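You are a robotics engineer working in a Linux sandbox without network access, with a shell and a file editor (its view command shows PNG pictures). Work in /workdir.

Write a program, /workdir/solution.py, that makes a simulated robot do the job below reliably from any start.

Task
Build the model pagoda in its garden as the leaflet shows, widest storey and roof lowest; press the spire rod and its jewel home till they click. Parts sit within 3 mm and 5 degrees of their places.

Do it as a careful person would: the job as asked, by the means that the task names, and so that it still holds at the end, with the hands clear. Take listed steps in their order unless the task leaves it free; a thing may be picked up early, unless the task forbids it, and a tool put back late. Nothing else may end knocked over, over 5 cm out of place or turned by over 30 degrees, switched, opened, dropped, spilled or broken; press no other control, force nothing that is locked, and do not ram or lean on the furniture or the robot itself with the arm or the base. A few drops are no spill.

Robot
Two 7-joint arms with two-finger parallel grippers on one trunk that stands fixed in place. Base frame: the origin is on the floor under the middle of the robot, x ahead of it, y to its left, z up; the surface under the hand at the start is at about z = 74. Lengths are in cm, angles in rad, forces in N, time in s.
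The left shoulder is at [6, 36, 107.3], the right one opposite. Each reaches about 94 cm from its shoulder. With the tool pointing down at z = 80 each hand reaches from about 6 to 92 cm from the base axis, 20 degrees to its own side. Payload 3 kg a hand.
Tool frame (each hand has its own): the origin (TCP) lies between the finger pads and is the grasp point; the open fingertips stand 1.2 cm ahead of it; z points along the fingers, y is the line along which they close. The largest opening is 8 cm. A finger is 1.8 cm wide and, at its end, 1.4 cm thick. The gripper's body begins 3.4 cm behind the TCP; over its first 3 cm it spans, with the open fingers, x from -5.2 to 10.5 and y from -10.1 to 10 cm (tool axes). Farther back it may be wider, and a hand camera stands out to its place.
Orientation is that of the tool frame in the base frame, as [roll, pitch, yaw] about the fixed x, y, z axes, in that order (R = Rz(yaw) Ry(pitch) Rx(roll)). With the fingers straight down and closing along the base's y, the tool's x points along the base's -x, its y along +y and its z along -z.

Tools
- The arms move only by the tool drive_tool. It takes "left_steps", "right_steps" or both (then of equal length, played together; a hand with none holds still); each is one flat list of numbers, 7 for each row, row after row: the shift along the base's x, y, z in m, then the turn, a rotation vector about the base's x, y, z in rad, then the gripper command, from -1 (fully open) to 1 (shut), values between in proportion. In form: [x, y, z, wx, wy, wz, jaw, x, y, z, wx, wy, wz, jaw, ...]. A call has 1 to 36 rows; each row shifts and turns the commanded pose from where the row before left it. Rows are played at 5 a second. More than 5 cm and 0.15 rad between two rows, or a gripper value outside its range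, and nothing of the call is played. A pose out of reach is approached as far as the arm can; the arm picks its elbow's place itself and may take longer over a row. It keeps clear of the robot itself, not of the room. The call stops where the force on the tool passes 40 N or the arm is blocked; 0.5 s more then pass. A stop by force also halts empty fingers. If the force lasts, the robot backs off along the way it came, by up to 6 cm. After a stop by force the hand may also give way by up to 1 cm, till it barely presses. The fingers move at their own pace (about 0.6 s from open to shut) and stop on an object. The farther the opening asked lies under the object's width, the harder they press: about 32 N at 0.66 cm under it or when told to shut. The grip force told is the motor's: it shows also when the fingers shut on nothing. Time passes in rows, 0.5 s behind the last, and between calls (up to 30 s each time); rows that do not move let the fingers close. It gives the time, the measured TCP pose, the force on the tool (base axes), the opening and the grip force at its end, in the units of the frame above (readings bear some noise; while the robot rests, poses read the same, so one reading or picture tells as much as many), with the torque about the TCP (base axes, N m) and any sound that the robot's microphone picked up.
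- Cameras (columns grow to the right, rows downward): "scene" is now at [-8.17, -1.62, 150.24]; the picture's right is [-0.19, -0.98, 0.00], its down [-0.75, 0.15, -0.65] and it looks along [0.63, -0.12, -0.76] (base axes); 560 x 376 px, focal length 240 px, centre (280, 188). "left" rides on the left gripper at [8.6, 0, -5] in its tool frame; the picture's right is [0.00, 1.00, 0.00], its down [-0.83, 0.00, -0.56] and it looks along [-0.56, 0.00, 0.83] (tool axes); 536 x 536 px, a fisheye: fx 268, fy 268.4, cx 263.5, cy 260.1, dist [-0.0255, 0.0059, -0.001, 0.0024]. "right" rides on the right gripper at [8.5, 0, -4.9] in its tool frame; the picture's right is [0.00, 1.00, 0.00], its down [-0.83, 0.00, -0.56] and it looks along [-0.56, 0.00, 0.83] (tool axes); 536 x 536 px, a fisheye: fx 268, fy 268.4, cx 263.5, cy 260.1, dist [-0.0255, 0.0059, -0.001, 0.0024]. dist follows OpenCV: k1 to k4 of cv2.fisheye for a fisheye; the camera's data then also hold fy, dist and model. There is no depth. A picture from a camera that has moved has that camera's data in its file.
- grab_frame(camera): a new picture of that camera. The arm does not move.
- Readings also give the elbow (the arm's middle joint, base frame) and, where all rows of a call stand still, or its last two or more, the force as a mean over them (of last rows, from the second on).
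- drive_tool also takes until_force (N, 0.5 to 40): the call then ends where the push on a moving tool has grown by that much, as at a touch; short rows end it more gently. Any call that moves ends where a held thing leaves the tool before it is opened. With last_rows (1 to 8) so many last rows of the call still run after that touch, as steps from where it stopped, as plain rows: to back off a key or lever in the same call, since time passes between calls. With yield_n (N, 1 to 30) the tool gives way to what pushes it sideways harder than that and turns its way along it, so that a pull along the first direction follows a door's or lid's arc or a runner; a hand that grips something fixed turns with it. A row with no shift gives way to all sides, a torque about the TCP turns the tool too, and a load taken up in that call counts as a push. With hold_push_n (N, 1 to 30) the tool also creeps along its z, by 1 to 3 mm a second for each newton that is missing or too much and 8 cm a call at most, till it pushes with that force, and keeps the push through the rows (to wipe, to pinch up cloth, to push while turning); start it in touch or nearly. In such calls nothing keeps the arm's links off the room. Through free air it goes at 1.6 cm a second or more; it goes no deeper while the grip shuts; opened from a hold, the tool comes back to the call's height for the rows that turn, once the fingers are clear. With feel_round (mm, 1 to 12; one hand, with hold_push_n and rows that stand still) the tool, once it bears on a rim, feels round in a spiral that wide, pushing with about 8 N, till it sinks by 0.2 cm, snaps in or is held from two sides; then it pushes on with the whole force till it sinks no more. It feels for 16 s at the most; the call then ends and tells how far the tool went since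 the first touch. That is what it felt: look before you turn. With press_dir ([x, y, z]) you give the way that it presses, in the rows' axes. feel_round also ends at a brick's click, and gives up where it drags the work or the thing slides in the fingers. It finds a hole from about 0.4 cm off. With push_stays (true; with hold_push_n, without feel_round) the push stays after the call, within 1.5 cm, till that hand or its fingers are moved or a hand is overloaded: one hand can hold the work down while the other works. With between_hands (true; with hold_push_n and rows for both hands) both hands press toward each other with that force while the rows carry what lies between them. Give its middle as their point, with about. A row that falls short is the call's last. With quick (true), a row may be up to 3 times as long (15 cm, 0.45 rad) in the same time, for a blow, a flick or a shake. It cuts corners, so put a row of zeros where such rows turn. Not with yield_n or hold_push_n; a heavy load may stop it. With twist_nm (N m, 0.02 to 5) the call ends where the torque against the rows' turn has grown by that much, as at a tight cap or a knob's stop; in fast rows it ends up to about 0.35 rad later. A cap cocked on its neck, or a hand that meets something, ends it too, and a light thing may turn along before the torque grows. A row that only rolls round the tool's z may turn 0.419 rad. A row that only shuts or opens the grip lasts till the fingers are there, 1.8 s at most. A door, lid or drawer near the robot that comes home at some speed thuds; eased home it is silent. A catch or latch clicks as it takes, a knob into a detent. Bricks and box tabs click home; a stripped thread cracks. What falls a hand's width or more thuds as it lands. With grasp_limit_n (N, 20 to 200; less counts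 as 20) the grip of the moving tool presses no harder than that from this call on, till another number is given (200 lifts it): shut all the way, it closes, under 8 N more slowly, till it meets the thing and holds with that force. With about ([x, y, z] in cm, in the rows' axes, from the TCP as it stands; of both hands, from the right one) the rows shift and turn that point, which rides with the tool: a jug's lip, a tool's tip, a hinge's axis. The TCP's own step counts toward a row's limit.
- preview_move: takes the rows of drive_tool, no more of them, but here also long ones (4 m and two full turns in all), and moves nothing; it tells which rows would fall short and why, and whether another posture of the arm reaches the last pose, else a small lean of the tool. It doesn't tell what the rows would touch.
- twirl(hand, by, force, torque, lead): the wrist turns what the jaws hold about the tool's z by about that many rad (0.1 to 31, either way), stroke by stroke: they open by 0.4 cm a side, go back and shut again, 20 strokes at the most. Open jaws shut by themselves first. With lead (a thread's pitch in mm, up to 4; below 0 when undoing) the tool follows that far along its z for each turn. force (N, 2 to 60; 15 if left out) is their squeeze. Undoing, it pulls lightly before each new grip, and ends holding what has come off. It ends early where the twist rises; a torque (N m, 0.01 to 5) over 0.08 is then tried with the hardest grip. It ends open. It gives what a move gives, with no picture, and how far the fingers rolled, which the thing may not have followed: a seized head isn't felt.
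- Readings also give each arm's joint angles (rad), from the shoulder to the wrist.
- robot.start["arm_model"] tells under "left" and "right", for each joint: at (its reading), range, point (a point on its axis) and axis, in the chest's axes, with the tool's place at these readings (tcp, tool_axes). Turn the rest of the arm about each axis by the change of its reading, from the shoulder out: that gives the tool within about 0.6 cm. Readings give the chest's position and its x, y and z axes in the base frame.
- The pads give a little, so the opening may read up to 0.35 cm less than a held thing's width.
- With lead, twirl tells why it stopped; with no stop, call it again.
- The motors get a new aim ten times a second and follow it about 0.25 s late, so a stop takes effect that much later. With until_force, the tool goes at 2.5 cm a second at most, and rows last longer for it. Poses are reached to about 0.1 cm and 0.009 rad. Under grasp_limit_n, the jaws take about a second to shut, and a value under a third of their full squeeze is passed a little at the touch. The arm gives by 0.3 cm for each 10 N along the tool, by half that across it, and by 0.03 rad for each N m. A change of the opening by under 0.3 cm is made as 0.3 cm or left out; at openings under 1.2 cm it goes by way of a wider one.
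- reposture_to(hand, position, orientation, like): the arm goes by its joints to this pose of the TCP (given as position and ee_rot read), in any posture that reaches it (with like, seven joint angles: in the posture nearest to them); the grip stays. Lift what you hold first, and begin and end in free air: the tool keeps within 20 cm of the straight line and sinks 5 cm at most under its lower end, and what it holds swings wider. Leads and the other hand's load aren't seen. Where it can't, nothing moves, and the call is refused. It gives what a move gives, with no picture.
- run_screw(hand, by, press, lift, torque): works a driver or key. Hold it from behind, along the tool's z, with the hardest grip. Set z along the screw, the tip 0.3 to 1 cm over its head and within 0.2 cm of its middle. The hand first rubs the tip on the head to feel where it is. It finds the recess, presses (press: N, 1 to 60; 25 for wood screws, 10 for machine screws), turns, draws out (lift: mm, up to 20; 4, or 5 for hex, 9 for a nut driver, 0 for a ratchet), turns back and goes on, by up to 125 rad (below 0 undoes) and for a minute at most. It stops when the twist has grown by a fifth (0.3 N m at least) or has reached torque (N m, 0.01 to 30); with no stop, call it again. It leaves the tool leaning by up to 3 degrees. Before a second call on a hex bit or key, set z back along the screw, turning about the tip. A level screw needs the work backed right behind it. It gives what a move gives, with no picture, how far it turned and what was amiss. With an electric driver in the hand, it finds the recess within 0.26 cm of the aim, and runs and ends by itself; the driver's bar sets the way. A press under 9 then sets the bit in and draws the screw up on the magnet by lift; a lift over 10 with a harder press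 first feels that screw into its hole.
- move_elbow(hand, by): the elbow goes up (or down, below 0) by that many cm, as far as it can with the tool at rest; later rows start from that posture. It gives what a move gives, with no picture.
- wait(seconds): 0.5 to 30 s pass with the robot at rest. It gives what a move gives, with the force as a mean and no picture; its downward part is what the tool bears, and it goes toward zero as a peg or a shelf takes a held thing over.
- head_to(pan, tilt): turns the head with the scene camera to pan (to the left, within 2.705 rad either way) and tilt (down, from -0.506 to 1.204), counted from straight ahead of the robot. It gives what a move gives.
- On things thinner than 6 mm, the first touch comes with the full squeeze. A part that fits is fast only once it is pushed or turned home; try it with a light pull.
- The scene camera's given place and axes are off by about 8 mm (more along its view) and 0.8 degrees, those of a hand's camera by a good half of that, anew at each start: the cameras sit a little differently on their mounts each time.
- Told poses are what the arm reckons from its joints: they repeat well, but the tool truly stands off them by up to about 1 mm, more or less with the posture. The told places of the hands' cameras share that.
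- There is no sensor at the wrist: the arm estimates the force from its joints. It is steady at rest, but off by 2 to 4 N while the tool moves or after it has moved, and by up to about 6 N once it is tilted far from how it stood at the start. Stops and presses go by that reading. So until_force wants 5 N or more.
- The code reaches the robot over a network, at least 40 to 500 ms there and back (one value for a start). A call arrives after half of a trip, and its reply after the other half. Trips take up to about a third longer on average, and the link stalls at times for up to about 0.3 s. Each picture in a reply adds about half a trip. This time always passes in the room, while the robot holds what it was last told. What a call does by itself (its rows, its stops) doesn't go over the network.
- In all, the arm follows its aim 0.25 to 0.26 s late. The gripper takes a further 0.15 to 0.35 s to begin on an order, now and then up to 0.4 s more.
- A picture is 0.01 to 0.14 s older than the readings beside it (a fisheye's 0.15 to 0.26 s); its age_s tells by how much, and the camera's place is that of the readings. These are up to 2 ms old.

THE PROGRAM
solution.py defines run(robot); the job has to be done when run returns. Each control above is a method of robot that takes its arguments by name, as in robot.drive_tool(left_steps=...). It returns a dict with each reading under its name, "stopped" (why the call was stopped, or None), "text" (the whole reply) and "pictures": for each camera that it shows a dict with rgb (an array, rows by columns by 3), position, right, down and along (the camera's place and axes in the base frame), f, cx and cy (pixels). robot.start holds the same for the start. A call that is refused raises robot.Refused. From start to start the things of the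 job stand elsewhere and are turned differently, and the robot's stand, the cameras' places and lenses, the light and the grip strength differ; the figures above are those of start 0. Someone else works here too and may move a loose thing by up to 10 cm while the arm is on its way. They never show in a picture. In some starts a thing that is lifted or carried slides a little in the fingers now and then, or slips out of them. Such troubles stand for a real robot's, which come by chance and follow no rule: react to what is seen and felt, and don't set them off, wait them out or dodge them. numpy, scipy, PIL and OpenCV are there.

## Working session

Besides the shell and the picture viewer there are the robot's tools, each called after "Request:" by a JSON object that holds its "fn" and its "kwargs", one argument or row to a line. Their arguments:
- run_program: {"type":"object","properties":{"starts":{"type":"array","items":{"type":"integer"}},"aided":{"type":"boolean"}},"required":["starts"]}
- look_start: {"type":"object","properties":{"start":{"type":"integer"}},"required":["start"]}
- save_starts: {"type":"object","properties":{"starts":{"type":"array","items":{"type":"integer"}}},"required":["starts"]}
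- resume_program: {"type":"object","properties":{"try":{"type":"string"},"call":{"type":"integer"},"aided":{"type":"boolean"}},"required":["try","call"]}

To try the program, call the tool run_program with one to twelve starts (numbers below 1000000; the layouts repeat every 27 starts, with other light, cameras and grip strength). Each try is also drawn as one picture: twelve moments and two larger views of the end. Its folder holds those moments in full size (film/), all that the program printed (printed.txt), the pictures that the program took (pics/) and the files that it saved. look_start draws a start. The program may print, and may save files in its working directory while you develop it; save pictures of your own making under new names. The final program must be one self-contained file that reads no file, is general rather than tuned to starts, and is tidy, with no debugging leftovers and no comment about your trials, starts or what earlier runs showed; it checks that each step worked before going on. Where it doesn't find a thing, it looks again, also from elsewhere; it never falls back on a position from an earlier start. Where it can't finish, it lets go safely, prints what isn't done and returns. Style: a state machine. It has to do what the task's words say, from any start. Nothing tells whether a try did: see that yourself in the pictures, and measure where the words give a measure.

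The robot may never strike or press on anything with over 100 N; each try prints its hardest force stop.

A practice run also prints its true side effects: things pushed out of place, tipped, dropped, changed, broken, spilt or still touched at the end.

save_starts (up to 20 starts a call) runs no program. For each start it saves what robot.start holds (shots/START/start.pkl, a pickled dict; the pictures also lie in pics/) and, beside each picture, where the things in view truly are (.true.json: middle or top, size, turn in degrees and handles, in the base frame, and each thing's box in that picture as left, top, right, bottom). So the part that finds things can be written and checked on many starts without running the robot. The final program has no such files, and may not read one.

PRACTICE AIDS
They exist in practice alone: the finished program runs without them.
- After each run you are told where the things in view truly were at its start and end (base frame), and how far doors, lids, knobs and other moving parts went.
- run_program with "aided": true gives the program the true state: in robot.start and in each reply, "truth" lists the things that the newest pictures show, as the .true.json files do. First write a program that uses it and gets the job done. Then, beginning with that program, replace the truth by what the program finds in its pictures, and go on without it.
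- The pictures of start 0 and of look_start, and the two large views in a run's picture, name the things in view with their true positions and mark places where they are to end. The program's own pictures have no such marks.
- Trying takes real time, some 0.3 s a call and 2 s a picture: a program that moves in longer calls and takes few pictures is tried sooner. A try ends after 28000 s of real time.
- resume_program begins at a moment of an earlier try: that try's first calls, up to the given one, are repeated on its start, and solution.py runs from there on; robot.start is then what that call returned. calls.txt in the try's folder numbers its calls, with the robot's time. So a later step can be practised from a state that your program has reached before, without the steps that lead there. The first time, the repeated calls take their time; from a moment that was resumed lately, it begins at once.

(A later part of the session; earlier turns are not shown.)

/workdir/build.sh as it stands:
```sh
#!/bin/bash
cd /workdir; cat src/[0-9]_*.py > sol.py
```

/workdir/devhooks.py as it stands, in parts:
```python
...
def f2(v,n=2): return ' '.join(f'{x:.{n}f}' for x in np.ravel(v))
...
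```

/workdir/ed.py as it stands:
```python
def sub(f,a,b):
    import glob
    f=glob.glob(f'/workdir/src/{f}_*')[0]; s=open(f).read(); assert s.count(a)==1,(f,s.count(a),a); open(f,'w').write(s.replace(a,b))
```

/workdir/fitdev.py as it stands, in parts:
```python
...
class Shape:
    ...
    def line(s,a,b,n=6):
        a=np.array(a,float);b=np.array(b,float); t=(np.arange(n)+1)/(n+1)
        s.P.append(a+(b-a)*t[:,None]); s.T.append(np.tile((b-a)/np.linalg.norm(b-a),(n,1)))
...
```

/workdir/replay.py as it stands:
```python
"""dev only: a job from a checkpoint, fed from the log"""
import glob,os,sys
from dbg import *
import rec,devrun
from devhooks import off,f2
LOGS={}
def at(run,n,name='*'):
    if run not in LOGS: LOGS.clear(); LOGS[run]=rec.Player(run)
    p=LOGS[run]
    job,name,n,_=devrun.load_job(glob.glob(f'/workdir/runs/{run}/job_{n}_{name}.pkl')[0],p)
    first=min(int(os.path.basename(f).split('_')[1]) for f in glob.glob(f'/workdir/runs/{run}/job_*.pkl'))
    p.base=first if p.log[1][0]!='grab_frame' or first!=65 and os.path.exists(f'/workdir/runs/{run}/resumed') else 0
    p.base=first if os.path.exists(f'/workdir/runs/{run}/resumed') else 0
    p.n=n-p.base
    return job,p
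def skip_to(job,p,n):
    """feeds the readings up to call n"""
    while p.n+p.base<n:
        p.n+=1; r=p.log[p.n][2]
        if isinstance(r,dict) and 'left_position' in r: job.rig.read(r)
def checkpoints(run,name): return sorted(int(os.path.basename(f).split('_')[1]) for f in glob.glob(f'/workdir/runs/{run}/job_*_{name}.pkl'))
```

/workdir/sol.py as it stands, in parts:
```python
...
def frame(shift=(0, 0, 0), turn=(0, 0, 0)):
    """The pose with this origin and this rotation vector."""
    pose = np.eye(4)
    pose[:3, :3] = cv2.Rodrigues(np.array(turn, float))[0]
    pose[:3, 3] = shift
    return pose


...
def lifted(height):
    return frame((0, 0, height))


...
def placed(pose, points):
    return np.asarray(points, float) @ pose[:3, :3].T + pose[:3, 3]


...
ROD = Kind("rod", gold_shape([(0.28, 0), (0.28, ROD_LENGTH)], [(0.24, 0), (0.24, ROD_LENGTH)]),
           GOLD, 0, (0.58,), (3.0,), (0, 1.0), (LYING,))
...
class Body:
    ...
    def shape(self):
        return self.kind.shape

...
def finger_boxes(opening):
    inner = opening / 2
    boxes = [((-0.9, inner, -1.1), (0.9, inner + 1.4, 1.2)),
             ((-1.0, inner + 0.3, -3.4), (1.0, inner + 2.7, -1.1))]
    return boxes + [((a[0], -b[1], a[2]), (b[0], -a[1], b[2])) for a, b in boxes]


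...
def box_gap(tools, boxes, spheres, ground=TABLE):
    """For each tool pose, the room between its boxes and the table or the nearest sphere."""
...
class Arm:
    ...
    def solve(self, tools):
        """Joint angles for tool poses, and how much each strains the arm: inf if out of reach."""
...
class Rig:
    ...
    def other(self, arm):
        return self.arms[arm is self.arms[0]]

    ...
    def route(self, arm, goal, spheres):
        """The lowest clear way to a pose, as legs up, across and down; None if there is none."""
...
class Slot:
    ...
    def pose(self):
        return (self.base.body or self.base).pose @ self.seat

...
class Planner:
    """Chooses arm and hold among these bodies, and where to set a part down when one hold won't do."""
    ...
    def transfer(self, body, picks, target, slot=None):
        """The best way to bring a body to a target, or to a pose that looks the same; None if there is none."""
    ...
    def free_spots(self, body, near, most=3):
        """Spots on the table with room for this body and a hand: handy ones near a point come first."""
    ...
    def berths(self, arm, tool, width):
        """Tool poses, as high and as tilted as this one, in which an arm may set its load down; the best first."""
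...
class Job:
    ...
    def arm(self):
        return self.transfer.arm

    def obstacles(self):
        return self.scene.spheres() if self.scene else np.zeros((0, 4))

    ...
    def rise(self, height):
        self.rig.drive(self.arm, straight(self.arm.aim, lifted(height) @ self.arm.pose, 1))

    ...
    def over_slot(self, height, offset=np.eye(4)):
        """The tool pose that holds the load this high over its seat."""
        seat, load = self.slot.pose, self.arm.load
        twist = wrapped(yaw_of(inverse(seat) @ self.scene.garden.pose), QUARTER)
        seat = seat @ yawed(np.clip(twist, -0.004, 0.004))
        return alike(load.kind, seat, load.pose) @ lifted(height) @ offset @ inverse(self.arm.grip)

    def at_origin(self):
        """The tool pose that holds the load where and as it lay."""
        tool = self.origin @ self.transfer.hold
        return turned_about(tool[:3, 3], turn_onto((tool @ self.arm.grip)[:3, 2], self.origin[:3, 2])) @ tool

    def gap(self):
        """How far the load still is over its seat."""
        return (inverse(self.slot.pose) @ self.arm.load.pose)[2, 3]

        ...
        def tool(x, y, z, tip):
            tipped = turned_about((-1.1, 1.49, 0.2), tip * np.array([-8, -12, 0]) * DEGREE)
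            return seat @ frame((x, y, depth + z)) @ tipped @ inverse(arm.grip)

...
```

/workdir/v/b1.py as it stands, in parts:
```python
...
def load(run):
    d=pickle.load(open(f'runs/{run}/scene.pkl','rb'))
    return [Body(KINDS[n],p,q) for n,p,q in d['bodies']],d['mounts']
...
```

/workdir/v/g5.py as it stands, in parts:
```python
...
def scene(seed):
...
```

```bash
cd /workdir && sed -n 213,262p runs/036_start61/trace.txt | cut -c1-230; for s in 54 55 56 57 58 59 60 62 64 65; do echo S$s; awk '/=== rod/{f=1} /=== dome/{f=0} f' runs/036_start$s/trace.txt | grep joint | cut -c1-125; done
```

```text
[558] t1009 cpu177 verify 
[562] t1019 cpu180 choose miss 0.02 -0.04 -0.00 0d ax 0.05 0.03 q0.77
[562] t1019 cpu181 approach === rod l c0.3 w0.6 t8/8 y157/-180 at 78.4 0.7 77.8
[568] t1034 cpu181 grasp q0.78 at 78.49 0.68 77.79
[571] t1040 cpu181 lift 
[572] t1042 cpu181 carry open 0.6 F37.3 spin0.00 yaw7
[574] t1048 cpu181 watch 
[576] t1054 cpu182 align observer az-90 rise22 d29 t34
   [578] joint -0.00 0.15 2.43 / 1.3 1.4 0.0 grip -0.14 0.10 0.03 / 1.2 1.5 -0.0 q0.64 base q0.82 drift 0.01 0.01 -0.00 garden 59.83 -15.00 73.94
[582] t1063 cpu186 align 
   [584] joint 0.04 0.01 1.15 / -0.2 -1.6 0.0 grip -0.10 0.17 -0.35 / 1.0 -0.1 -0.0 q0.63 base q0.79 drift 0.00 0.01 -0.00 garden 59.75 -14.96 73.95
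[588] t1071 cpu189 align 
   [590] joint -0.01 -0.00 1.13 / 0.5 -0.5 0.0 grip -0.09 0.21 -0.75 / 1.3 -0.6 -0.0 q0.58 base q0.81 drift -0.00 -0.01 0.01 garden 59.75 -14.97 73.93
[594] t1079 cpu193 align 
   [596] joint -0.03 -0.07 1.15 / -0.1 -0.5 -0.0 grip -0.08 0.16 -1.11 / 1.1 -1.0 0.0 q0.55 base q0.84 drift -0.01 -0.00 -0.01 garden 59.79 -14.98 73.94
[597] t1084 cpu197 align 
   [599] joint -0.02 -0.01 1.13 / -0.3 0.3 0.0 grip -0.07 0.15 -1.48 / 0.9 -0.8 0.0 q0.54 base q0.81 drift 0.01 -0.00 -0.00 garden 59.81 -14.98 73.94
[603] t1092 cpu201 align 
   [605] joint -0.02 0.01 1.13 / -0.1 0.4 -0.0 grip -0.13 0.14 -1.83 / 0.7 -0.4 -0.0 q0.54 base q0.84 drift -0.00 0.00 -0.01 garden 59.79 -14.98 73.95
[609] t1101 cpu205 align 
[611] t1101 cpu209 take_back 
[615] t1116 cpu209 set_down 
   [616] creep ok 17.65 13.52 -20.33 / 0.0 0.3 -0.0 F -2.6 -1.8 -1.3 T 0.28 -0.23 0.18  
[619] t1121 cpu210 choose 
[619] t1121 cpu210 search missing ['rod']
   [626] travel failed left calls 0 79 0 88 
   [626] travel failed left calls 0 81 0 88 
   STRAY@632 rod 77 2 79 -> 77.5 1.9 77.8 29d q0.82
[632] t1140 cpu218 choose 
[632] t1140 cpu219 approach === rod l c0.4 w0.6 t1/30 y-46/180 at 77.5 1.9 77.8
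[635] t1150 cpu219 grasp q0.51 at 77.36 1.67 77.82
[638] t1157 cpu219 lift 
[639] t1159 cpu219 carry open 0.6 F36.6 spin0.00 yaw125
   [640] travel failed left calls 1 62 -15 101 
[645] t1172 cpu220 watch 
[647] t1178 cpu220 align observer az-90 rise22 d29 t34
   [649] joint 0.09 -0.11 2.68 / -0.6 0.1 -0.0 grip -0.03 -0.04 0.24 / -0.5 0.1 -0.0 q0.58 base q0.83 drift -0.00 -0.00 0.00 garden 59.84 -14.94 73.93
[653] t1187 cpu225 align 
   [655] joint 0.07 0.03 1.42 / -0.2 -1.4 -0.0 grip 0.07 -0.06 0.15 / -0.6 -1.2 -0.0 q0.66 base q0.82 drift -0.00 0.01 -0.02 garden 59.84 -14.94 73.96
[655] t1187 cpu228 insert 
   [660] creep STOP 0.07 -0.02 0.15 / 0.2 -0.1 0.0 F -2.3 0.6 1.1 T -0.04 -0.22 0.10  
[660] t1199 cpu228 press 
   [661] creep STOP 0.06 -0.11 0.06 / -0.3 -0.3 0.0 F -0.6 -0.4 1.5 T 0.03 0.12 0.18 snap 
   [662] creep ok 0.12 -0.10 -0.03 / -0.1 -0.2 0.0 F -2.0 -0.9 11.0 T 0.06 -0.08 0.20  
[662] t1204 cpu228 release 
[665] t1210 cpu228 verify 
[669] t1220 cpu232 choose miss -0.00 -0.02 -0.00 0d ax -0.01 0.06 q0.66
[669] t1220 cpu236 approach === dome l c2.2 w2.1 t0/0 y-128/0 at 49.0 1.6 74.6
[672] t1230 cpu236 grasp q0.70 at 48.92 1.48 74.60
[675] t1236 cpu236 lift 
S54
   [593] joint 0.19 -0.12 2.43 / -1.1 0.7 0.0 grip -0.02 -0.04 0.06 / -1.2 0.5 0.0 q0.72 base q0.85 drift -0.02 -0.02 0.04 ga
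   [599] joint 0.02 -0.02 1.56 / 0.7 0.1 0.0 grip -0.03 -0.01 0.06 / -0.7 0.6 -0.0 q0.68 base q0.84 drift 0.01 -0.02 0.00 gar
S55
   [600] joint 0.03 0.18 2.33 / -0.0 -0.7 0.0 grip 0.09 0.02 -0.04 / 0.2 -0.6 0.0 q0.79 base q0.83 drift -0.01 -0.03 0.01 gar
   [606] joint 0.03 0.05 1.45 / 0.2 -1.2 0.0 grip 0.19 0.06 -0.16 / 0.3 -1.6 0.0 q0.69 base q0.81 drift -0.01 -0.01 0.00 gard
S56
   [593] joint 0.21 -0.15 2.45 / -0.7 -0.8 0.0 grip 0.26 -0.32 0.11 / -0.8 -0.7 -0.0 q0.68 base q0.76 drift 0.02 -0.04 -0.02 
   [599] joint -0.03 -0.01 1.48 / 0.3 1.0 -0.0 grip 0.25 -0.31 0.09 / -0.3 0.1 -0.0 q0.67 base q0.76 drift 0.02 -0.01 -0.01 g
S57
   [599] joint -0.04 0.11 2.43 / 0.8 -1.3 0.0 grip -0.10 0.00 0.05 / 0.8 -1.1 -0.0 q0.73 base q0.81 drift 0.02 -0.01 -0.05 ga
   [603] joint 0.00 0.02 1.13 / -0.3 1.2 -0.0 grip -0.09 0.05 -0.36 / 0.3 0.3 -0.0 q0.66 base q0.82 drift 0.01 -0.02 -0.01 ga
   [609] joint -0.06 -0.03 1.13 / -0.2 1.1 -0.0 grip -0.15 0.06 -0.72 / 0.1 1.4 -0.0 q0.65 base q0.81 drift 0.01 0.00 -0.01 g
   [615] joint 0.06 0.02 1.62 / -0.3 -0.8 0.0 grip -0.10 -0.01 -0.70 / -0.1 0.7 -0.0 q0.59 base q0.83 drift 0.01 -0.01 0.01 g
S58
   [583] joint 0.12 -0.26 2.48 / -0.5 -0.5 -0.0 grip 0.21 -0.09 0.04 / -0.5 -0.4 0.0 q0.74 base q0.77 drift -0.01 -0.01 -0.01
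   [589] joint 0.00 0.03 1.42 / 0.4 0.2 -0.0 grip 0.22 -0.10 -0.11 / -0.4 -0.3 0.0 q0.66 base q0.79 drift -0.01 -0.01 -0.01 g
S59
   [583] joint 0.02 -0.08 2.35 / 0.5 -1.4 -0.0 grip 0.06 0.04 -0.02 / 0.5 -1.2 0.0 q0.74 base q0.71 drift 0.01 -0.00 0.01 gar
   [589] joint -0.00 -0.02 1.16 / -0.3 1.1 -0.0 grip 0.04 0.05 -0.37 / 0.4 -0.2 0.0 q0.67 base q0.75 drift 0.00 -0.00 0.00 ga
   [595] joint 0.01 0.04 1.59 / -0.3 -0.1 0.0 grip 0.01 0.02 -0.35 / 0.1 -0.3 0.0 q0.68 base q0.80 drift 0.00 0.01 -0.02 gard
S60
   [593] joint 0.25 0.16 2.51 / 0.0 0.1 -0.0 grip 0.22 0.08 0.09 / -0.1 -0.0 0.0 q0.68 base q0.74 drift 0.03 -0.03 -0.05 gard
   [599] joint -0.02 -0.04 1.48 / 0.0 0.4 0.0 grip 0.16 0.11 0.02 / -0.1 0.7 0.0 q0.69 base q0.76 drift -0.01 -0.01 -0.01 gar
S62
   [602] joint -0.10 0.07 2.43 / 0.2 -0.8 -0.0 grip 0.10 0.00 0.07 / 0.4 -0.8 -0.0 q0.72 base q0.84 drift -0.00 -0.01 0.03 ga
   [608] joint -0.00 0.04 1.47 / 0.0 0.6 0.0 grip 0.10 0.06 0.07 / 0.5 -0.3 -0.0 q0.67 base q0.77 drift -0.00 -0.01 0.00 gard
S64
   [582] joint -0.13 -0.21 2.38 / -0.3 0.5 -0.0 grip -0.17 -0.08 -0.02 / -0.2 0.4 -0.0 q0.72 base q0.71 drift -0.02 0.01 0.06
   [588] joint -0.02 0.08 1.50 / 0.5 0.3 -0.0 grip -0.13 -0.10 -0.03 / -0.0 0.5 0.0 q0.66 base q0.73 drift -0.01 0.01 0.03 ga
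S65
   [640] joint 0.10 0.28 2.26 / 0.1 0.3 -0.0 grip 0.02 0.24 -0.08 / 0.2 -0.0 -0.0 q0.64 base q0.74 drift 0.00 -0.03 -0.04 gar
   [646] joint 0.01 -0.01 1.58 / -0.2 0.5 -0.0 grip -0.00 0.25 -0.07 / -0.3 0.1 0.0 q0.67 base q0.77 drift 0.00 -0.03 -0.00 g
```

```bash
cd /workdir && python3 - <<'EOF'
from ed import sub
sub(8,'''FAR, NEAR = 1.2, 0.35       # heights over a slot's mouth at which the load is measured
''','')
sub(6,'''HOVER = 4.5
''','''HOVER = 4.5
FAR, NEAR = 1.2, 0.35       # heights over a slot's mouth at which the load is measured
''')
sub(6,'''    @property
    def target(self):
        return self.pose @ lifted(self.drop)
''','''    @property
    def target(self):
        return self.pose @ lifted(self.drop)

    @property
    def poise(self):
        """How high over its seat a load is measured last; lower down, the rod's end blends with the gilt cap."""
        return self.depth + (FAR if self.kind is ROD else NEAR)
''')
sub(8,"goal = self.over_slot(slot.depth + NEAR)","goal = self.over_slot(slot.poise)")
sub(8,"self.rise(self.slot.depth + NEAR - min(self.gap(), self.slot.depth))","self.rise(self.slot.poise - min(self.gap(), self.slot.depth))")
EOF
./build.sh; python3 -c "import sol"; cat flip_test.py | head -3; cat solution.py; cat v/g1.py
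```

```text
"""dev only: flips parts on purpose, then lets the program right them"""
import devrun,sol
from sol import *
import sys; sys.path.insert(0,'/workdir')
import flip_test,sol
def run(robot): flip_test.main(robot,[sol.ROOFS[0],sol.ROOFS[3],sol.ROOFS[4]])
import sys,time
if sys.argv[1]=='old': sys.path.insert(0,'/workdir/old')
import sol,rec
from sol import *
for run in sys.argv[2:]:
    p=rec.Player(run); rig=Rig(p); views=[]
    mark=lambda w: min(int(l[1:l.index(']')]) for l in open(f'runs/{run}/trace.txt') if l.startswith('[') and w in l)
    c,s,end=mark(' calibrate'),mark(' survey'),mark(' choose')
    grabs={}
    for i,(n,k,r) in enumerate(p.log[:end+1]):
        if n=='grab_frame':
            arm=rig.arms[k['camera']=='left']; grabs[i]=(arm,rec.decoded(r)['pictures'][arm.side],[e.blind(e is arm) for e in rig.arms])
        elif isinstance(r,dict) and 'left_position' in r: rig.read(r)
    mk=lambda g: View(g[1],g[0],g[2])
    t=time.time()
    garden=spot_garden(mk(grabs[c])); scene=Scene(garden)
    for arm in rig.arms[::-1]:
        vs=[mk(g) for i,g in grabs.items() if c<i<=s and g[0] is arm]
        calibrate(arm,garden,[(v,x) for v in vs if (x:=spot_garden(v))]); views+=vs
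    views+=[mk(g) for i,g in grabs.items() if i>s]
    scene.bodies+=filter(None,[spot_leaflet(views,garden)]); scene.discover(views)
    print(sys.argv[1],run,len(grabs),len(scene.bodies),[k.name for k in scene.missing()],round(time.time()-t))
```

```bash
cd /workdir && export PYTHONPATH=$PYTHONPATH:. && cp sol.py /tmp/sol_g1.py && (nohup python3 v/g1.py new 036_start54 036_start55 036_start56 036_start57 036_start58 036_start59 036_start60 036_start61 036_start62 036_start63 036_start64 036_start65 > /tmp/g1.out 2>&1 &) ; sleep 1; echo started
```

```text
started
```

Request:
{"fn": "run_program", "kwargs": {
  "starts": [9,8],
  "aided": true
}}

```text
start 9: the program ran to its end; ended at 749 s after 335 calls; force stops 1, the hardest at 40 N; side effects: none; picture: runs/038_start9/film.png
truly, at the start (base frame, cm): widest pagoda storey middle [64.7, 21.4, 75.1], turned 162.0 degrees; widest pagoda roof middle [59.7, -62.1, 75.4], turned 76.0 degrees; wide pagoda storey middle [62.2, -8.1, 75.1], turned 161.0 degrees; wide pagoda roof middle [68.1, -44.4, 75.4], turned 103.0 degrees; middling pagoda storey middle [40.1, 4.4, 75.1], turned 108.0 degrees; middling pagoda roof middle [42.7, -37.2, 75.4], turned 162.0 degrees; narrow pagoda storey middle [54.2, 20.1, 75.1], turned 3.0 degrees; narrow pagoda roof middle [78.5, -60.8, 75.4], turned 151.0 degrees; narrowest pagoda storey middle [54.0, -7.8, 75.1], turned 90.0 degrees; narrowest pagoda roof middle [77.1, -26.4, 76.0], turned -78.0 degrees; model lantern middle [58.0, 2.4, 76.3], turned 85.0 degrees; model lantern middle [66.6, -0.6, 76.3], turned 149.0 degrees; model tree middle [86.2, -0.7, 78.1], turned -138.0 degrees; model stair middle [86.8, 12.6, 75.0], turned 96.0 degrees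; spire dome middle [83.2, -13.9, 74.6], turned 162.0 degrees; ring stack middle [63.0, 10.9, 75.7], turned -22.0 degrees
truly, at the end (base frame, cm): widest pagoda storey middle [64.7, 21.4, 75.1], turned 162.0 degrees; widest pagoda roof middle [38.0, -12.3, 75.4], turned 46.0 degrees; wide pagoda storey middle [62.2, -8.1, 75.1], turned 161.0 degrees; wide pagoda roof middle [68.1, -44.4, 75.4], turned 103.0 degrees; middling pagoda storey middle [39.7, 6.8, 75.1], turned 93.0 degrees; middling pagoda roof middle [42.7, -37.2, 75.4], turned 162.0 degrees; narrow pagoda storey middle [54.2, 20.1, 75.1], turned 3.0 degrees; narrow pagoda roof middle [38.7, -0.9, 75.4], turned 95.0 degrees; narrowest pagoda storey middle [54.0, -7.8, 75.1], turned 90.0 degrees; narrowest pagoda roof middle [47.2, 6.2, 76.3], turned 111.0 degrees; model lantern middle [58.0, 2.4, 76.3], turned 85.0 degrees; model lantern middle [66.6, -0.6, 76.3], turned 149.0 degrees; model tree middle [86.2, -0.7, 78.1], turned -138.0 degrees; model stair middle [86.8, 12.6, 75.0], turned 96.0 degrees; spire dome middle [83.2, -13.9, 74.6], turned 162.0 degrees; ring stack middle [63.0, 10.9, 75.7], turned -22.0 degrees
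Not done: tree, stair, lantern, lantern, widest storey, widest roof, wide storey, wide roof, middling storey, middling roof, narrow storey, narrow roof, narrowest storey, narrowest roof, rod, dome, ring stack, jewel
built 0 tries 000001000002010000 cpu 64 real 820

start 8: the program ran to its end; ended at 878 s after 320 calls; force stops 1, the hardest at 40 N; side effects: none; picture: runs/038_start8/film.png
truly, at the start (base frame, cm): widest pagoda storey middle [82.2, 2.5, 75.1], turned -57.0 degrees; widest pagoda roof middle [61.6, -43.6, 75.4], turned -41.0 degrees; wide pagoda storey middle [41.9, 3.4, 75.1], turned -177.0 degrees; wide pagoda roof middle [77.7, -24.7, 75.4], turned -144.0 degrees; middling pagoda storey middle [40.5, 31.5, 75.1], turned 161.0 degrees; middling pagoda roof middle [44.2, -23.5, 75.4], turned -99.0 degrees; narrow pagoda storey middle [57.1, 15.2, 75.1], turned -113.0 degrees; narrow pagoda roof middle [79.4, -43.3, 75.4], turned 177.0 degrees; narrowest pagoda storey middle [73.3, 1.2, 75.1], turned -65.0 degrees; narrowest pagoda roof middle [75.7, -9.3, 76.0], turned 14.0 degrees; model lantern middle [58.7, 26.1, 76.3], turned 6.0 degrees; model lantern middle [78.8, 38.4, 76.3], turned 132.0 degrees; model tree middle [93.2, 18.2, 78.1], turned 132.0 degrees; model stair middle [56.5, 31.6, 75.0], turned 42.0 degrees; spire dome middle [85.1, 16.6, 74.6], turned -121.0 degrees; ring stack middle [72.8, 29.8, 77.2], turned -153.0 degrees
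truly, at the end (base frame, cm): widest pagoda storey middle [82.2, 2.5, 75.1], turned -57.0 degrees; widest pagoda roof middle [68.1, -45.0, 75.4], turned -90.0 degrees; wide pagoda storey middle [50.8, -42.6, 75.1], turned 90.0 degrees; wide pagoda roof middle [77.7, -24.7, 75.4], turned -144.0 degrees; middling pagoda storey middle [40.5, 31.5, 75.1], turned 161.0 degrees; middling pagoda roof middle [44.2, -23.5, 75.4], turned -99.0 degrees; narrow pagoda storey middle [57.1, 15.2, 75.1], turned -113.0 degrees; narrow pagoda roof middle [39.7, -4.7, 75.6], turned -147.0 degrees; narrowest pagoda storey middle [73.3, 1.2, 75.1], turned -65.0 degrees; narrowest pagoda roof middle [39.1, 1.8, 76.6], turned 172.0 degrees; model lantern middle [58.7, 26.1, 76.3], turned 6.0 degrees; model lantern middle [78.8, 38.4, 76.3], turned 132.0 degrees; model tree middle [93.2, 18.2, 78.1], turned 132.0 degrees; model stair middle [56.5, 31.6, 75.0], turned 42.0 degrees; spire dome middle [85.1, 16.6, 74.6], turned -121.0 degrees; ring stack middle [72.8, 29.8, 77.2], turned -153.0 degrees
Not done: tree, stair, lantern, lantern, widest storey, widest roof, wide storey, wide roof, middling storey, middling roof, narrow storey, narrow roof, narrowest storey, narrowest roof, rod, dome, ring stack, jewel
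built 0 tries 000001000001010000 cpu 147 real 999
```

```bash
cd /workdir && cat /tmp/g1.out; for s in 9 8; do echo S$s; grep -v "^\[.*\(grasp\|lift\|choose \)$" runs/038_start$s/trace.txt | cut -c1-200 | sed -n 4,200p; done
```

```text
new 036_start54 19 21 ['widest storey'] 37
new 036_start55 19 21 [] 27
new 036_start56 18 21 ['narrow storey'] 30
new 036_start57 16 21 [] 31
new 036_start58 19 21 ['middling roof'] 41
new 036_start59 19 21 [] 58
new 036_start60 16 21 [] 33
new 036_start61 19 21 [] 30
new 036_start62 19 21 [] 27
new 036_start63 16 20 ['middling roof'] 21
new 036_start64 19 21 [] 36
new 036_start65 16 20 ['lantern'] 27
S9
   [18] travel failed left calls 0 59 -23 87 
[36] t67 cpu4 survey 
   [53] travel failed left calls 0 73 -13 94 
[59] t98 cpu25 approach === VIA widest roof r c0.0 w4.4 t0/0 y-105/-0 at 59.6 -62.0 75.4
[64] t128 cpu26 grasp q0.80 at 59.58 -62.03 75.46
[67] t134 cpu26 lift 
[68] t137 cpu26 carry open 4.36 F31.9 spin0.00 yaw76
[81] t164 cpu26 carry open 4.84 F31.9 spin0.00 yaw-136
   [84] travel failed left calls 0 46 -62 79 
   [85] travel failed left calls 0 31 12 104 
[86] t180 cpu26 take_back 
   [89] travel failed left calls 3 40 0 77 stopped in row 28 (left hand): the force on the tool passed its limit at 40 N (the readings are from after the stop); the commanded pose is now the measured 
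[90] t196 cpu26 put_aside 
[92] t200 cpu27 set_down 
   [93] creep ok miss 0.02 0.00 0.14 F -0.9 -0.7 5.0 T -0.13 0.17 0.20  
   TRUTH [([38.0, -12.5, 75.5], 180)] believed [([38.0, -12.5, 75.4], 180)]
[97] t206 cpu27 approach === VIA widest roof r c0.3 w4.9 t0/0 y45/45 at 38.0 -12.5 75.4
[103] t223 cpu27 grasp q0.65 at 37.97 -12.33 75.38
[106] t230 cpu27 lift 
[107] t232 cpu27 hand_over 
[119] t260 cpu28 put_aside 
[125] t282 cpu28 set_down 
   [126] creep ok miss -0.04 0.03 0.08 F -1.5 -1.2 2.1 T -0.02 0.00 0.12  
   TRUTH [([38.0, -12.3, 75.4], 0)] believed [([37.9, -12.3, 75.4], 0)]
[130] t289 cpu28 approach === VIA narrow roof r c0.0 w2.9 t0/0 y60/-0 at 78.5 -60.7 75.4
[136] t306 cpu29 grasp q0.80 at 78.38 -60.59 75.46
[139] t313 cpu29 lift 
[140] t315 cpu29 carry open 2.88 F32.4 spin0.00 yaw60
[153] t344 cpu29 carry open 3.32 F31.9 spin0.00 yaw-134
   [156] travel failed left calls 0 50 -60 79 
   [157] travel failed left calls 0 31 12 104 
[158] t356 cpu29 take_back 
[161] t371 cpu29 set_down 
   [162] creep STOP miss 0.06 -0.08 0.86 F -0.7 -1.6 1.1 T 0.13 0.06 -0.03  
   TRUTH [([39.9, -0.3, 75.9], 165)] believed [([39.9, -0.7, 76.2], 179)]
[166] t377 cpu30 approach === VIA narrow roof r c0.1 w3.4 t1/1 y179/-91 at 39.9 -0.7 76.2
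[174] t401 cpu30 grasp q0.38 at 40.10 -0.03 76.17
   [176] creep STOP miss -0.12 -0.02 0.16 F -1.4 0.3 2.0 T -0.38 -0.26 -0.06  
[176] t406 cpu30 recover 
   TRUTH [([40.0, -0.4, 75.8], 167)] believed []
[180] t410 cpu31 approach === VIA narrowest roof r c0.0 w2.2 t0/0 y-78/-0 at 76.9 -26.3 76.0
[184] t423 cpu33 grasp q0.87 at 76.98 -26.31 76.02
[187] t432 cpu33 lift 
[188] t434 cpu33 carry open 2.16 F32.0 spin0.00 yaw11
[200] t460 cpu33 carry open 2.84 F32.2 spin0.00 yaw134
   [202] travel failed left calls 0 50 -60 80 
   [203] travel failed left calls 0 31 13 104 
[204] t470 cpu33 take_back 
   [204] travel failed left calls 0 40 0 77 
[205] t471 cpu33 put_aside 
[205] t471 cpu33 set_down 
   [207] creep STOP miss 0.06 -0.06 3.07 F 1.3 -3.3 4.2 T -0.26 0.31 0.14  
   TRUTH [([46.7, -4.8, 76.1], 178)] believed []
[211] t489 cpu35 search missing ['narrowest roof', 'tree', 'jewel']
   [214] travel failed left calls 0 39 -2 86 
   [225] travel failed left calls 0 39 -3 88 
   [244] travel failed right calls 0 35 -26 90 
   [244] travel failed right calls 0 37 -29 90 
   [267] travel failed right calls 0 35 -48 90 
   [275] travel failed left calls 0 64 -25 90 
   [275] travel failed left calls 0 65 -27 90 
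   [275] travel failed left calls 0 65 -23 90 
   [275] travel failed left calls 0 68 -27 90 
   [275] travel failed left calls 0 68 -23 90 
   [275] travel failed left calls 0 69 -25 90 
   [275] travel failed left calls 0 61 -25 96 
   [275] travel failed left calls 0 63 -29 96 
   [275] travel failed left calls 0 63 -20 96 
   [275] travel failed left calls 0 69 -30 96 
   [275] travel failed left calls 0 69 -19 96 
   [275] travel failed left calls 0 73 -25 96 
   [280] travel failed left calls 0 66 -27 90 
   [280] travel failed left calls 0 68 -27 90 
   [280] travel failed left calls 0 64 -26 90 
   [280] travel failed left calls 0 69 -25 90 
   [280] travel failed left calls 0 65 -23 90 
   [280] travel failed left calls 0 68 -23 90 
   [280] travel failed left calls 0 65 -30 96 
   [280] travel failed left calls 0 70 -30 96 
   [280] travel failed left calls 0 61 -27 96 
   [280] travel failed left calls 0 73 -25 96 
   [280] travel failed left calls 0 62 -21 96 
   [280] travel failed left calls 0 69 -19 96 
   [286] travel failed left calls 0 66 -23 90 
   [286] travel failed left calls 0 64 -24 90 
   [286] travel failed left calls 0 68 -23 90 
   [286] travel failed left calls 0 65 -27 90 
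   [286] travel failed left calls 0 69 -25 90 
   [286] travel failed left calls 0 68 -27 90 
   [286] travel failed left calls 0 65 -19 96 
   [286] travel failed left calls 0 61 -23 96 
   [286] travel failed left calls 0 70 -20 96 
   [286] travel failed left calls 0 62 -29 96 
   [286] travel failed left calls 0 73 -25 96 
   [286] travel failed left calls 0 69 -30 96 
   TRUTH [([46.7, -4.8, 76.1], 178)] believed [([46.7, -4.7, 76.0], 179)]
[305] t667 cpu63 approach === VIA narrowest roof r c0.1 w2.9 t1/1 y102/102 at 46.7 -4.7 76.0
[308] t673 cpu63 grasp q0.70 at 46.62 -4.62 75.99
[311] t681 cpu63 lift 
[312] t683 cpu63 hand_over 
[324] t712 cpu64 put_aside 
[324] t712 cpu64 set_down 
   [326] creep STOP miss 0.08 -0.06 2.59 F 1.4 -3.2 3.9 T 0.05 0.20 0.02  
   TRUTH [([47.2, 6.2, 76.3], 140)] believed []
[330] t730 cpu64 finish 
S8
[68] t124 cpu34 approach === VIA widest roof r c0.1 w4.4 t0/0 y139/135 at 61.5 -43.6 75.4
[74] t167 cpu35 grasp q0.69 at 61.49 -43.66 75.41
[77] t175 cpu35 lift 
[78] t178 cpu35 carry open 4.4 F21.2 spin0.00 yaw49
[91] t212 cpu35 carry open 4.86 F21.4 spin0.00 yaw135
   [93] travel failed left calls 0 48 -45 79 
   [94] travel failed left calls 0 32 12 104 
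[95] t224 cpu35 take_back 
   [95] travel failed left calls 0 40 0 77 
[96] t225 cpu35 put_aside 
[99] t236 cpu35 set_down 
   [100] creep ok miss 0.02 0.00 0.10 F -2.9 0.5 6.1 T -0.18 -0.19 0.15  
   TRUTH [([43.0, 17.8, 75.5], 180)] believed [([43.0, 17.8, 75.4], 179)]
[104] t243 cpu36 approach === VIA widest roof r c0.1 w4.9 t1/1 y90/90 at 43.0 17.8 75.4
[110] t259 cpu36 grasp q0.66 at 42.84 17.69 75.38
[113] t267 cpu36 lift 
[114] t270 cpu36 hand_over 
[125] t296 cpu36 put_aside 
[131] t320 cpu37 set_down 
   [132] creep STOP miss 0.03 0.04 0.16 F 1.6 -0.4 1.5 T 0.00 0.08 0.03  
   TRUTH [([43.0, 17.7, 75.4], 0)] believed [([43.0, 17.6, 75.4], 0)]
[136] t327 cpu37 approach === VIA narrow roof r c0.0 w2.9 t0/0 y-3/135 at 79.3 -43.3 75.4
[142] t342 cpu37 grasp q0.76 at 79.32 -43.32 75.43
[145] t350 cpu37 lift 
[146] t353 cpu37 carry open 2.88 F21.1 spin0.00 yaw88
[158] t379 cpu38 carry open 3.34 F20.9 spin0.00 yaw134
   [161] travel failed left calls 0 50 -45 79 
   [162] travel failed left calls 0 31 12 104 
[163] t395 cpu38 take_back 
   [163] travel failed left calls 0 40 0 77 
[164] t397 cpu38 put_aside 
[164] t397 cpu38 set_down 
   [166] creep STOP miss -0.02 0.02 1.35 F -0.1 -2.1 2.0 T 0.00 0.26 -0.03  
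   TRUTH [([40.8, -1.2, 75.8], 161)] believed []
[170] t417 cpu39 search missing ['narrow roof', 'narrow storey']
   [182] travel failed left calls 0 40 -5 88 
   STRAY@189 narrow roof 41 -1 77 -> 40.9 -1.1 75.8 162d q0.76
   TRUTH [([40.8, -1.2, 75.8], 161)] believed [([40.9, -1.1, 75.8], 162)]
[190] t460 cpu63 approach === VIA narrow roof r c0.7 w3.4 t11/11 y48/48 at 40.9 -1.1 75.8
[196] t496 cpu63 grasp q0.61 at 40.67 -1.25 75.78
[199] t504 cpu63 lift 
[200] t506 cpu63 hand_over 
[211] t530 cpu64 put_aside 
[211] t530 cpu64 set_down 
   [213] creep STOP miss 0.01 -0.05 2.30 F -0.4 -0.8 0.7 T -0.14 0.02 -0.03  
   TRUTH [([40.1, -4.2, 75.4], 0)] believed [([40.2, -4.2, 75.5], 0)]
[217] t550 cpu65 approach === VIA narrowest roof r c0.0 w2.2 t0/0 y15/135 at 75.5 -9.2 76.0
[225] t575 cpu65 grasp q0.89 at 75.55 -9.28 76.00
[228] t583 cpu65 lift 
[229] t586 cpu65 carry open 2.18 F21.2 spin0.00 yaw15
[242] t616 cpu66 carry open 2.85 F20.7 spin0.00 yaw-135
   [245] travel failed left calls 0 50 -45 80 
   [246] travel failed left calls 0 31 13 104 
[247] t633 cpu66 take_back 
   [250] travel failed left calls 3 40 0 77 stopped in row 29 (left hand): the force on the tool passed its limit at 40 N (the readings are from after the stop); the commanded pose is now the measured
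[251] t651 cpu66 put_aside 
[251] t651 cpu66 set_down 
   [252] creep STOP miss 0.02 0.02 1.65 F 1.7 1.0 1.1 T -0.07 0.09 -0.01  
   TRUTH [([39.2, 1.8, 76.6], 149)] believed []
[256] t657 cpu67 search missing ['narrow roof', 'narrowest roof']
   STRAY@274 narrow roof 40 -4 76 -> 39.7 -4.6 75.6 7d q0.79
   STRAY@284 narrowest roof 39 2 78 -> 39.3 1.9 76.6 150d q0.76
   TRUTH [([39.2, 1.8, 76.6], 149)] believed [([39.3, 1.9, 76.6], 150)]
[285] t760 cpu145 approach === VIA wide storey r c1.1 w5.3 t15/15 y82/-0 at 42.0 9.0 75.1
[291] t805 cpu145 grasp q0.82 at 41.83 8.93 75.07
[294] t813 cpu145 lift 
[295] t816 cpu145 carry open 5.25 F21.2 spin0.00 yaw83
[297] t823 cpu145 set_down 
   [298] creep STOP miss 0.12 -0.02 0.16 F -0.9 -1.5 2.4 T 0.27 -0.14 -0.21  
   TRUTH [([39.1, 1.8, 76.6], 149)] believed [([39.1, 1.8, 76.5], 149)]
[302] t830 cpu146 approach === VIA widest roof r c0.0 w4.4 t0/0 y-180/-0 at 43.1 17.7 75.5
[306] t842 cpu146 grasp q0.77 at 43.15 17.67 75.45
[309] t851 cpu146 lift 
[310] t853 cpu146 carry open 4.4 F21.2 spin0.00 yaw180
[313] t863 cpu147 set_down 
   [314] creep ok miss 0.03 0.05 0.12 F -0.6 -0.6 2.5 T 0.16 0.02 -0.17  
   TRUTH [([39.1, 1.8, 76.6], 149)] believed [([39.2, 1.8, 76.5], 150)]
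NO PLAN
[318] t870 cpu147 finish 
```

```bash
cd /workdir && export PYTHONPATH=$PYTHONPATH:. && cat > v/i1.py <<'EOF'
from replay import *
for run,n in ('038_start8',211),('038_start8',164),('038_start8',251),('038_start9',324),('038_start9',205):
    job,p=at(run,n,'put_aside'); arm=job.arm; pl=Planner(job.rig.arms,job.scene.bodies); tool=job.at_origin(); width=job.transfer.width
    middle, spheres = placed(tool @ arm.grip, arm.load.shape.middle), pl.spheres(arm.load, arm)
    spots = pl.free_spots(arm.load, np.array([50, pl.bodies[0].middle[1] + 25 * arm.sign]), 8)
    print(run,n,arm.side,f2(tool[:3,3]),f2(tool[:3,2]),[f2(s,0) for s in spots])
    tools = np.reshape([frame((*spot, middle[2]), (0, 0, turn * QUARTER / 2)) @ frame(-middle) @ tool for spot, turn in product(spots, range(8))], (-1, 4, 4))
    j,s=arm.solve(tools); print(np.isfinite(s).reshape(-1,8).sum(1))
    print([ (round(box_gap(t[None],finger_boxes(width)+finger_boxes(width+SPARE_OPENING),spheres)[0],2),round(box_gap(t[None],PALM_BOXES+CAMERA_BOXES,spheres)[0],1)) for t,x in zip(tools,s) if np.isfinite(x)][:8])
    b=pl.berths(arm,tool,width); print(len(b))
    for t in b[:5]: print('  ',f2(t[:3,3],0),job.rig.route(arm,lifted(2)@t,np.vstack([job.obstacles(),job.rig.other(arm).spheres()])) is not None)
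    o=job.rig.other(arm); print('  park route',job.rig.route(o,o.park,np.vstack([job.obstacles(),arm.spheres()])) is not None, f2(o.pose[:3,3]),f2(arm.pose[:3,3]))
EOF
python3 v/i1.py
```

```text
038_start8 211 left 40.00 0.00 77.12 -0.00 -0.00 -1.00 ['50 -45', '60 -38', '38 -45', '70 -45', '60 -25']
[0 0 0 0 0]
[]
0
  park route True 39.98 -8.97 98.00 40.60 3.59 98.36
038_start8 164 left 40.00 0.00 75.28 -0.00 0.00 -1.00 ['50 -45', '60 -38', '38 -45', '70 -45', '60 -25']
[0 0 0 0 0]
[]
0
  park route True 33.03 -56.00 102.01 40.06 3.53 97.98
038_start8 251 left 40.00 0.00 75.28 -0.00 0.00 -1.00 ['50 -45', '60 -38', '38 -45', '70 -45', '60 -25']
[0 0 0 0 0]
[]
0
  park route True 32.99 -56.03 102.02 40.05 -0.17 80.24
038_start9 324 left 40.00 0.00 78.05 0.00 0.00 -1.00 ['50 -57', '38 -57', '60 -65']
[0 0 0]
[]
0
  park route True 39.97 -8.83 97.94 40.14 4.53 98.11
038_start9 205 left 40.00 0.00 75.28 -0.00 0.00 -1.00 ['50 -57', '38 -57', '60 -65']
[0 0 0]
[]
0
  park route True 32.99 -55.94 101.86 40.12 4.69 98.02
```

```bash
cd /workdir && ls runs/038_start8 | head -30; ls shots | head -40; python3 - <<'EOF'
import pickle
g=pickle.load(open('/workdir/garden27.pkl','rb')); print(type(g)); 
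try:
    for k in list(g)[:27]: print(k, g[k] if not hasattr(g[k],'shape') else g[k][:3,3].round(1))
except Exception as e: print(e)
EOF
```

```text
calls.txt
film
film.png
j_189.png
j_274.png
j_284.png
job_103_choose.pkl
job_104_approach.pkl
job_110_grasp.pkl
job_113_lift.pkl
job_114_hand_over.pkl
job_125_put_aside.pkl
job_131_set_down.pkl
job_135_choose.pkl
job_136_approach.pkl
job_142_grasp.pkl
job_145_lift.pkl
job_146_carry.pkl
job_158_carry.pkl
job_163_take_back.pkl
job_164_put_aside.pkl
job_164_set_down.pkl
job_169_choose.pkl
job_170_search.pkl
job_189_choose.pkl
job_190_approach.pkl
job_196_grasp.pkl
job_199_lift.pkl
job_200_hand_over.pkl
job_211_put_aside.pkl
0
1
10
11
12
13
14
15
16
17
18
19
2
20
21
22
23
24
25
26
3
4
5
6
7
8
9
<class 'dict'>
0 [ 60.5 -15.5  72.9]
1 [ 60.4 -14.4  73.6]
2 [ 60.  -20.8  74.7]
3 [ 59.4 -25.8  74.4]
4 [ 60.2 -15.   73.2]
5 [ 60.1 -15.1  74.2]
6 [ 60.  -24.9  73.8]
7 [ 59.4 -15.5  74.1]
8 [59.4 -4.6 74.1]
9 [ 60.1 -25.6  73. ]
10 [ 59.5 -14.8  74.3]
11 [ 59.  -25.6  74.5]
12 [ 59.6 -20.   74.6]
13 [ 60.2 -14.7  74. ]
14 [60.1 -5.1 73.7]
15 [ 59.8 -24.8  72.9]
16 [ 60.1 -15.5  74. ]
17 [ 59.3 -10.3  74. ]
18 [ 59.7 -20.2  74.4]
19 [ 60.  -15.   73.7]
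20 [ 59.7 -14.9  73.8]
21 [ 59.7 -15.3  73.6]
22 [ 59.8 -20.7  74. ]
23 [ 64.9 -20.7  73.9]
24 [ 59.5 -24.7  74.6]
25 [ 60.5 -19.9  73.8]
26 [ 60.7 -15.1  73.6]
```

View /workdir/runs/038_start8/film.png

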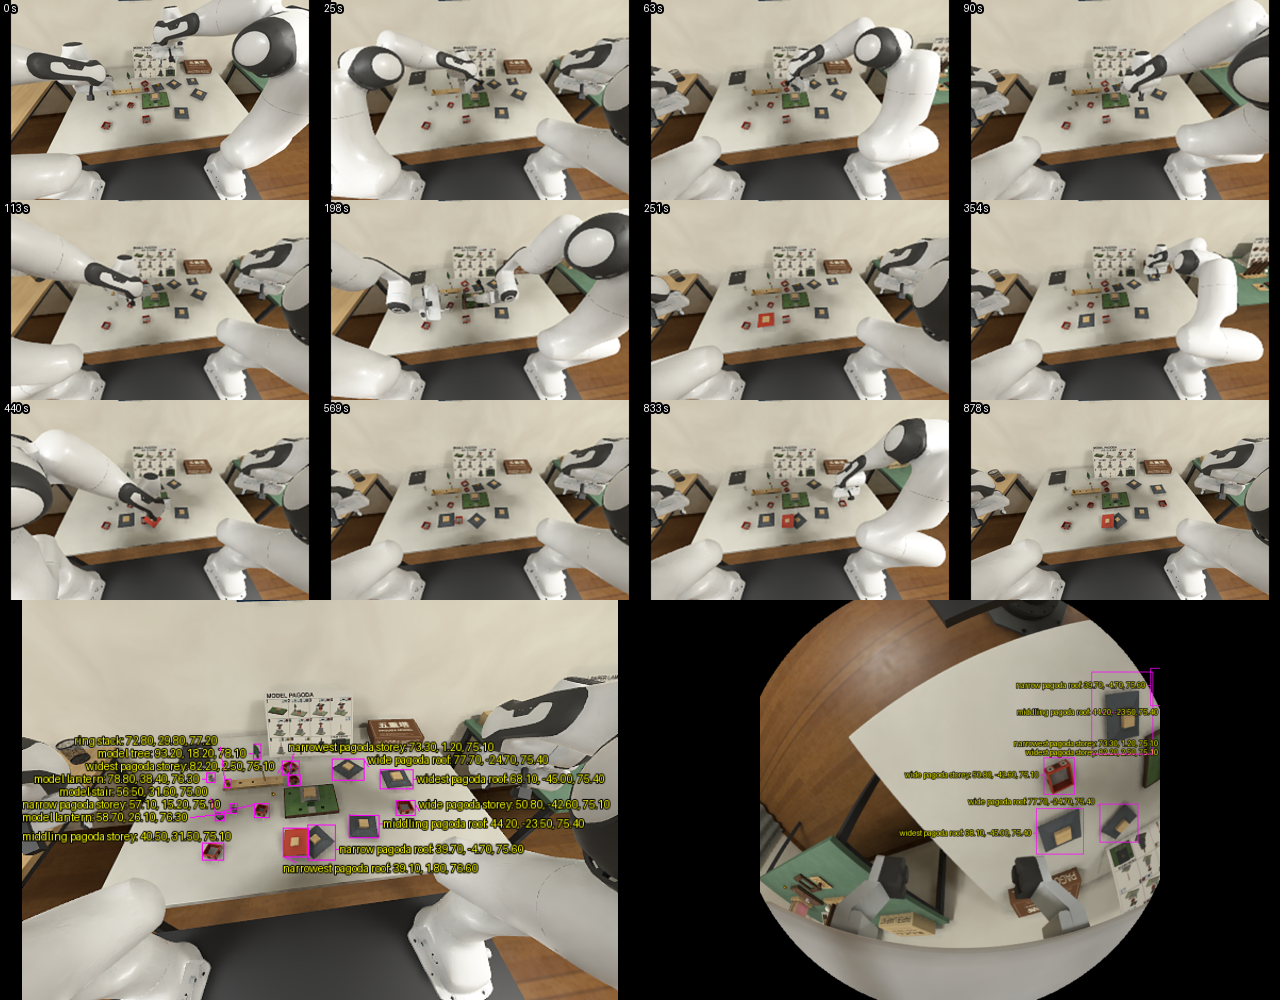

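```bash
cd /workdir && export PYTHONPATH=$PYTHONPATH:. && python3 - <<'EOF'
from ed import sub
sub(6,'''    def free_spots(self, body, near, most=3):
        """Spots on the table with room for this body and a hand: handy ones near a point come first."""
        spheres = self.spheres(body)[::4]
        spots = np.array(list(product(np.arange(38, 72, 2.5), self.bodies[0].middle[1] + np.arange(-40, 41, 2.5))))
''','''    def free_spots(self, body, near, most=3, beyond=0):
        """Spots with room for this body and a hand, in the table's middle or so far beyond: handy ones near a point first."""
        spheres, middle = self.spheres(body)[::4], self.bodies[0].middle[1]
        spots = np.array(list(product(np.arange(38 - beyond / 4, 72 + beyond / 2, 2.5),
                                      middle + np.arange(-40 - beyond, 41 + beyond, 2.5))))
''')
sub(6,"25 * arm.sign]), 8)","25 * arm.sign]), 10, 12)")
EOF
./build.sh; sed -i 's/25 \* arm.sign\]), 8)/25 * arm.sign]), 10, 12)/' v/i1.py; python3 v/i1.py
```

```text
038_start8 211 left 40.00 0.00 77.12 -0.00 -0.00 -1.00 ['50 45', '65 45', '50 -45', '50 -57', '62 -40', '38 -45', '62 -52', '38 -57', '35 45', '75 -47']
[7 7 0 0 0 0 0 0 2 0]
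[(np.float64(1.92), np.float64(6.5)), (np.float64(1.92), np.float64(6.5)), (np.float64(1.92), np.float64(6.5)), (np.float64(1.92), np.float64(6.5)), (np.float64(1.92), np.float64(6.5)), (np.float64(1.92), np.float64(6.5)), (np.float64(1.92), np.float64(6.5)), (np.float64(1.92), np.float64(5.5))]
16
   50 45 77 True
   50 45 77 True
   65 45 77 True
   65 45 77 True
   65 45 77 True
  park route True 39.98 -8.97 98.00 40.60 3.59 98.36
038_start8 164 left 40.00 0.00 75.28 -0.00 0.00 -1.00 ['50 45', '65 45', '50 -45', '50 -57', '62 -40', '38 -45', '62 -52', '38 -57', '35 45', '75 -47']
[7 7 0 0 0 0 0 0 2 0]
[(np.float64(0.08), np.float64(4.7)), (np.float64(0.08), np.float64(4.7)), (np.float64(0.08), np.float64(4.7)), (np.float64(0.08), np.float64(4.7)), (np.float64(0.08), np.float64(4.7)), (np.float64(0.08), np.float64(4.7)), (np.float64(0.08), np.float64(4.7)), (np.float64(0.08), np.float64(4.7))]
16
   50 45 75 True
   50 45 75 True
   50 45 75 True
   50 45 75 True
   50 45 75 True
  park route True 33.03 -56.00 102.01 40.06 3.53 97.98
038_start8 251 left 40.00 0.00 75.28 -0.00 0.00 -1.00 ['50 45', '65 45', '50 -45', '50 -57', '62 -40', '38 -45', '62 -52', '38 -57', '35 45', '75 -47']
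[7 7 0 0 0 0 0 0 2 0]
[(np.float64(0.08), np.float64(4.7)), (np.float64(0.08), np.float64(4.7)), (np.float64(0.08), np.float64(4.7)), (np.float64(0.08), np.float64(4.7)), (np.float64(0.08), np.float64(4.7)), (np.float64(0.08), np.float64(4.7)), (np.float64(0.08), np.float64(4.7)), (np.float64(0.08), np.float64(4.7))]
16
   50 45 75 True
   50 45 75 True
   50 45 75 True
   50 45 75 True
   50 45 75 True
  park route True 32.99 -56.03 102.02 40.05 -0.17 80.24
038_start9 324 left 40.00 0.00 78.05 0.00 0.00 -1.00 ['38 26', '50 -59', '50 -72', '38 -57', '62 -67', '38 -69', '75 -64', '70 -77', '78 -24', '78 26']
[7 0 0 0 0 0 0 0 0 7]
[(np.float64(2.85), np.float64(7.5)), (np.float64(2.85), np.float64(7.5)), (np.float64(2.85), np.float64(7.5)), (np.float64(2.85), np.float64(7.5)), (np.float64(2.85), np.float64(7.5)), (np.float64(2.85), np.float64(7.5)), (np.float64(2.85), np.float64(7.5)), (np.float64(2.85), np.float64(7.5))]
14
   78 26 78 True
   78 26 78 True
   78 26 78 True
   78 26 78 True
   78 26 78 True
  park route True 39.97 -8.83 97.94 40.14 4.53 98.11
038_start9 205 left 40.00 0.00 75.28 -0.00 0.00 -1.00 ['38 26', '50 -59', '50 -72', '38 -57', '62 -67', '38 -69', '75 -64', '70 -77', '78 -24', '78 26']
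[7 0 0 0 0 0 0 0 0 7]
[(np.float64(0.08), np.float64(4.7)), (np.float64(0.08), np.float64(4.7)), (np.float64(0.08), np.float64(4.7)), (np.float64(0.08), np.float64(4.7)), (np.float64(0.08), np.float64(4.7)), (np.float64(0.08), np.float64(4.7)), (np.float64(0.08), np.float64(4.7)), (np.float64(0.08), np.float64(3.5))]
14
   78 26 75 True
   78 26 75 True
   78 26 75 True
   77 26 75 True
   77 26 75 True
  park route True 32.99 -55.94 101.86 40.12 4.69 98.02
```

```bash
cd /workdir && export PYTHONPATH=$PYTHONPATH:. && cat > v/i2.py <<'EOF'
import pickle,numpy as np,cv2
g=pickle.load(open('garden27.pkl','rb')); ims=[]
for s in 8,9,23,2:
    st=pickle.load(open(f'shots/{s}/start.pkl','rb')); p=st['pictures']['scene']; im=np.ascontiguousarray(np.uint8(p['rgb'])[...,::-1]); gx,gy=g[s][:2,3]
    def pr(P):
        d=np.array(P)-p['position']; return int(p['cx']+p['f']*d@p['right']/(d@p['along'])),int(p['cy']+p['f']*d@p['down']/(d@p['along']))
    c=[(35,gy-52,74),(35,gy+52,74),(78,gy+52,74),(78,gy-52,74)]
    for a,b in zip(c,c[1:]+c[:1]): cv2.line(im,pr(a),pr(b),(0,0,255),1)
    c=[(27,gy-60,74),(27,gy+60,74),(86,gy+60,74),(86,gy-60,74)]
    for a,b in zip(c,c[1:]+c[:1]): cv2.line(im,pr(a),pr(b),(255,0,0),1)
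    ims.append(im)
cv2.imwrite('v/a.png',np.vstack([np.hstack(ims[:2]),np.hstack(ims[2:])]))
EOF
python3 v/i2.py; python3 -c "
import sol
print([(k.name,round(k.shape.radius,1)) for k in sol.PARTS])"
```

```text
[('widest roof', np.float64(8.1)), ('wide roof', np.float64(7.7)), ('middling roof', np.float64(7.4)), ('narrow roof', np.float64(7.0)), ('narrowest roof', np.float64(6.7)), ('widest storey', np.float64(4.2)), ('wide storey', np.float64(3.9)), ('middling storey', np.float64(3.6)), ('narrow storey', np.float64(3.2)), ('narrowest storey', np.float64(2.9)), ('tree', np.float64(4.2)), ('lantern', np.float64(2.5)), ('stair', np.float64(2.1)), ('rod', np.float64(3.4)), ('dome', np.float64(1.2)), ('ring stack', np.float64(1.9)), ('jewel', np.float64(1.3))]
```

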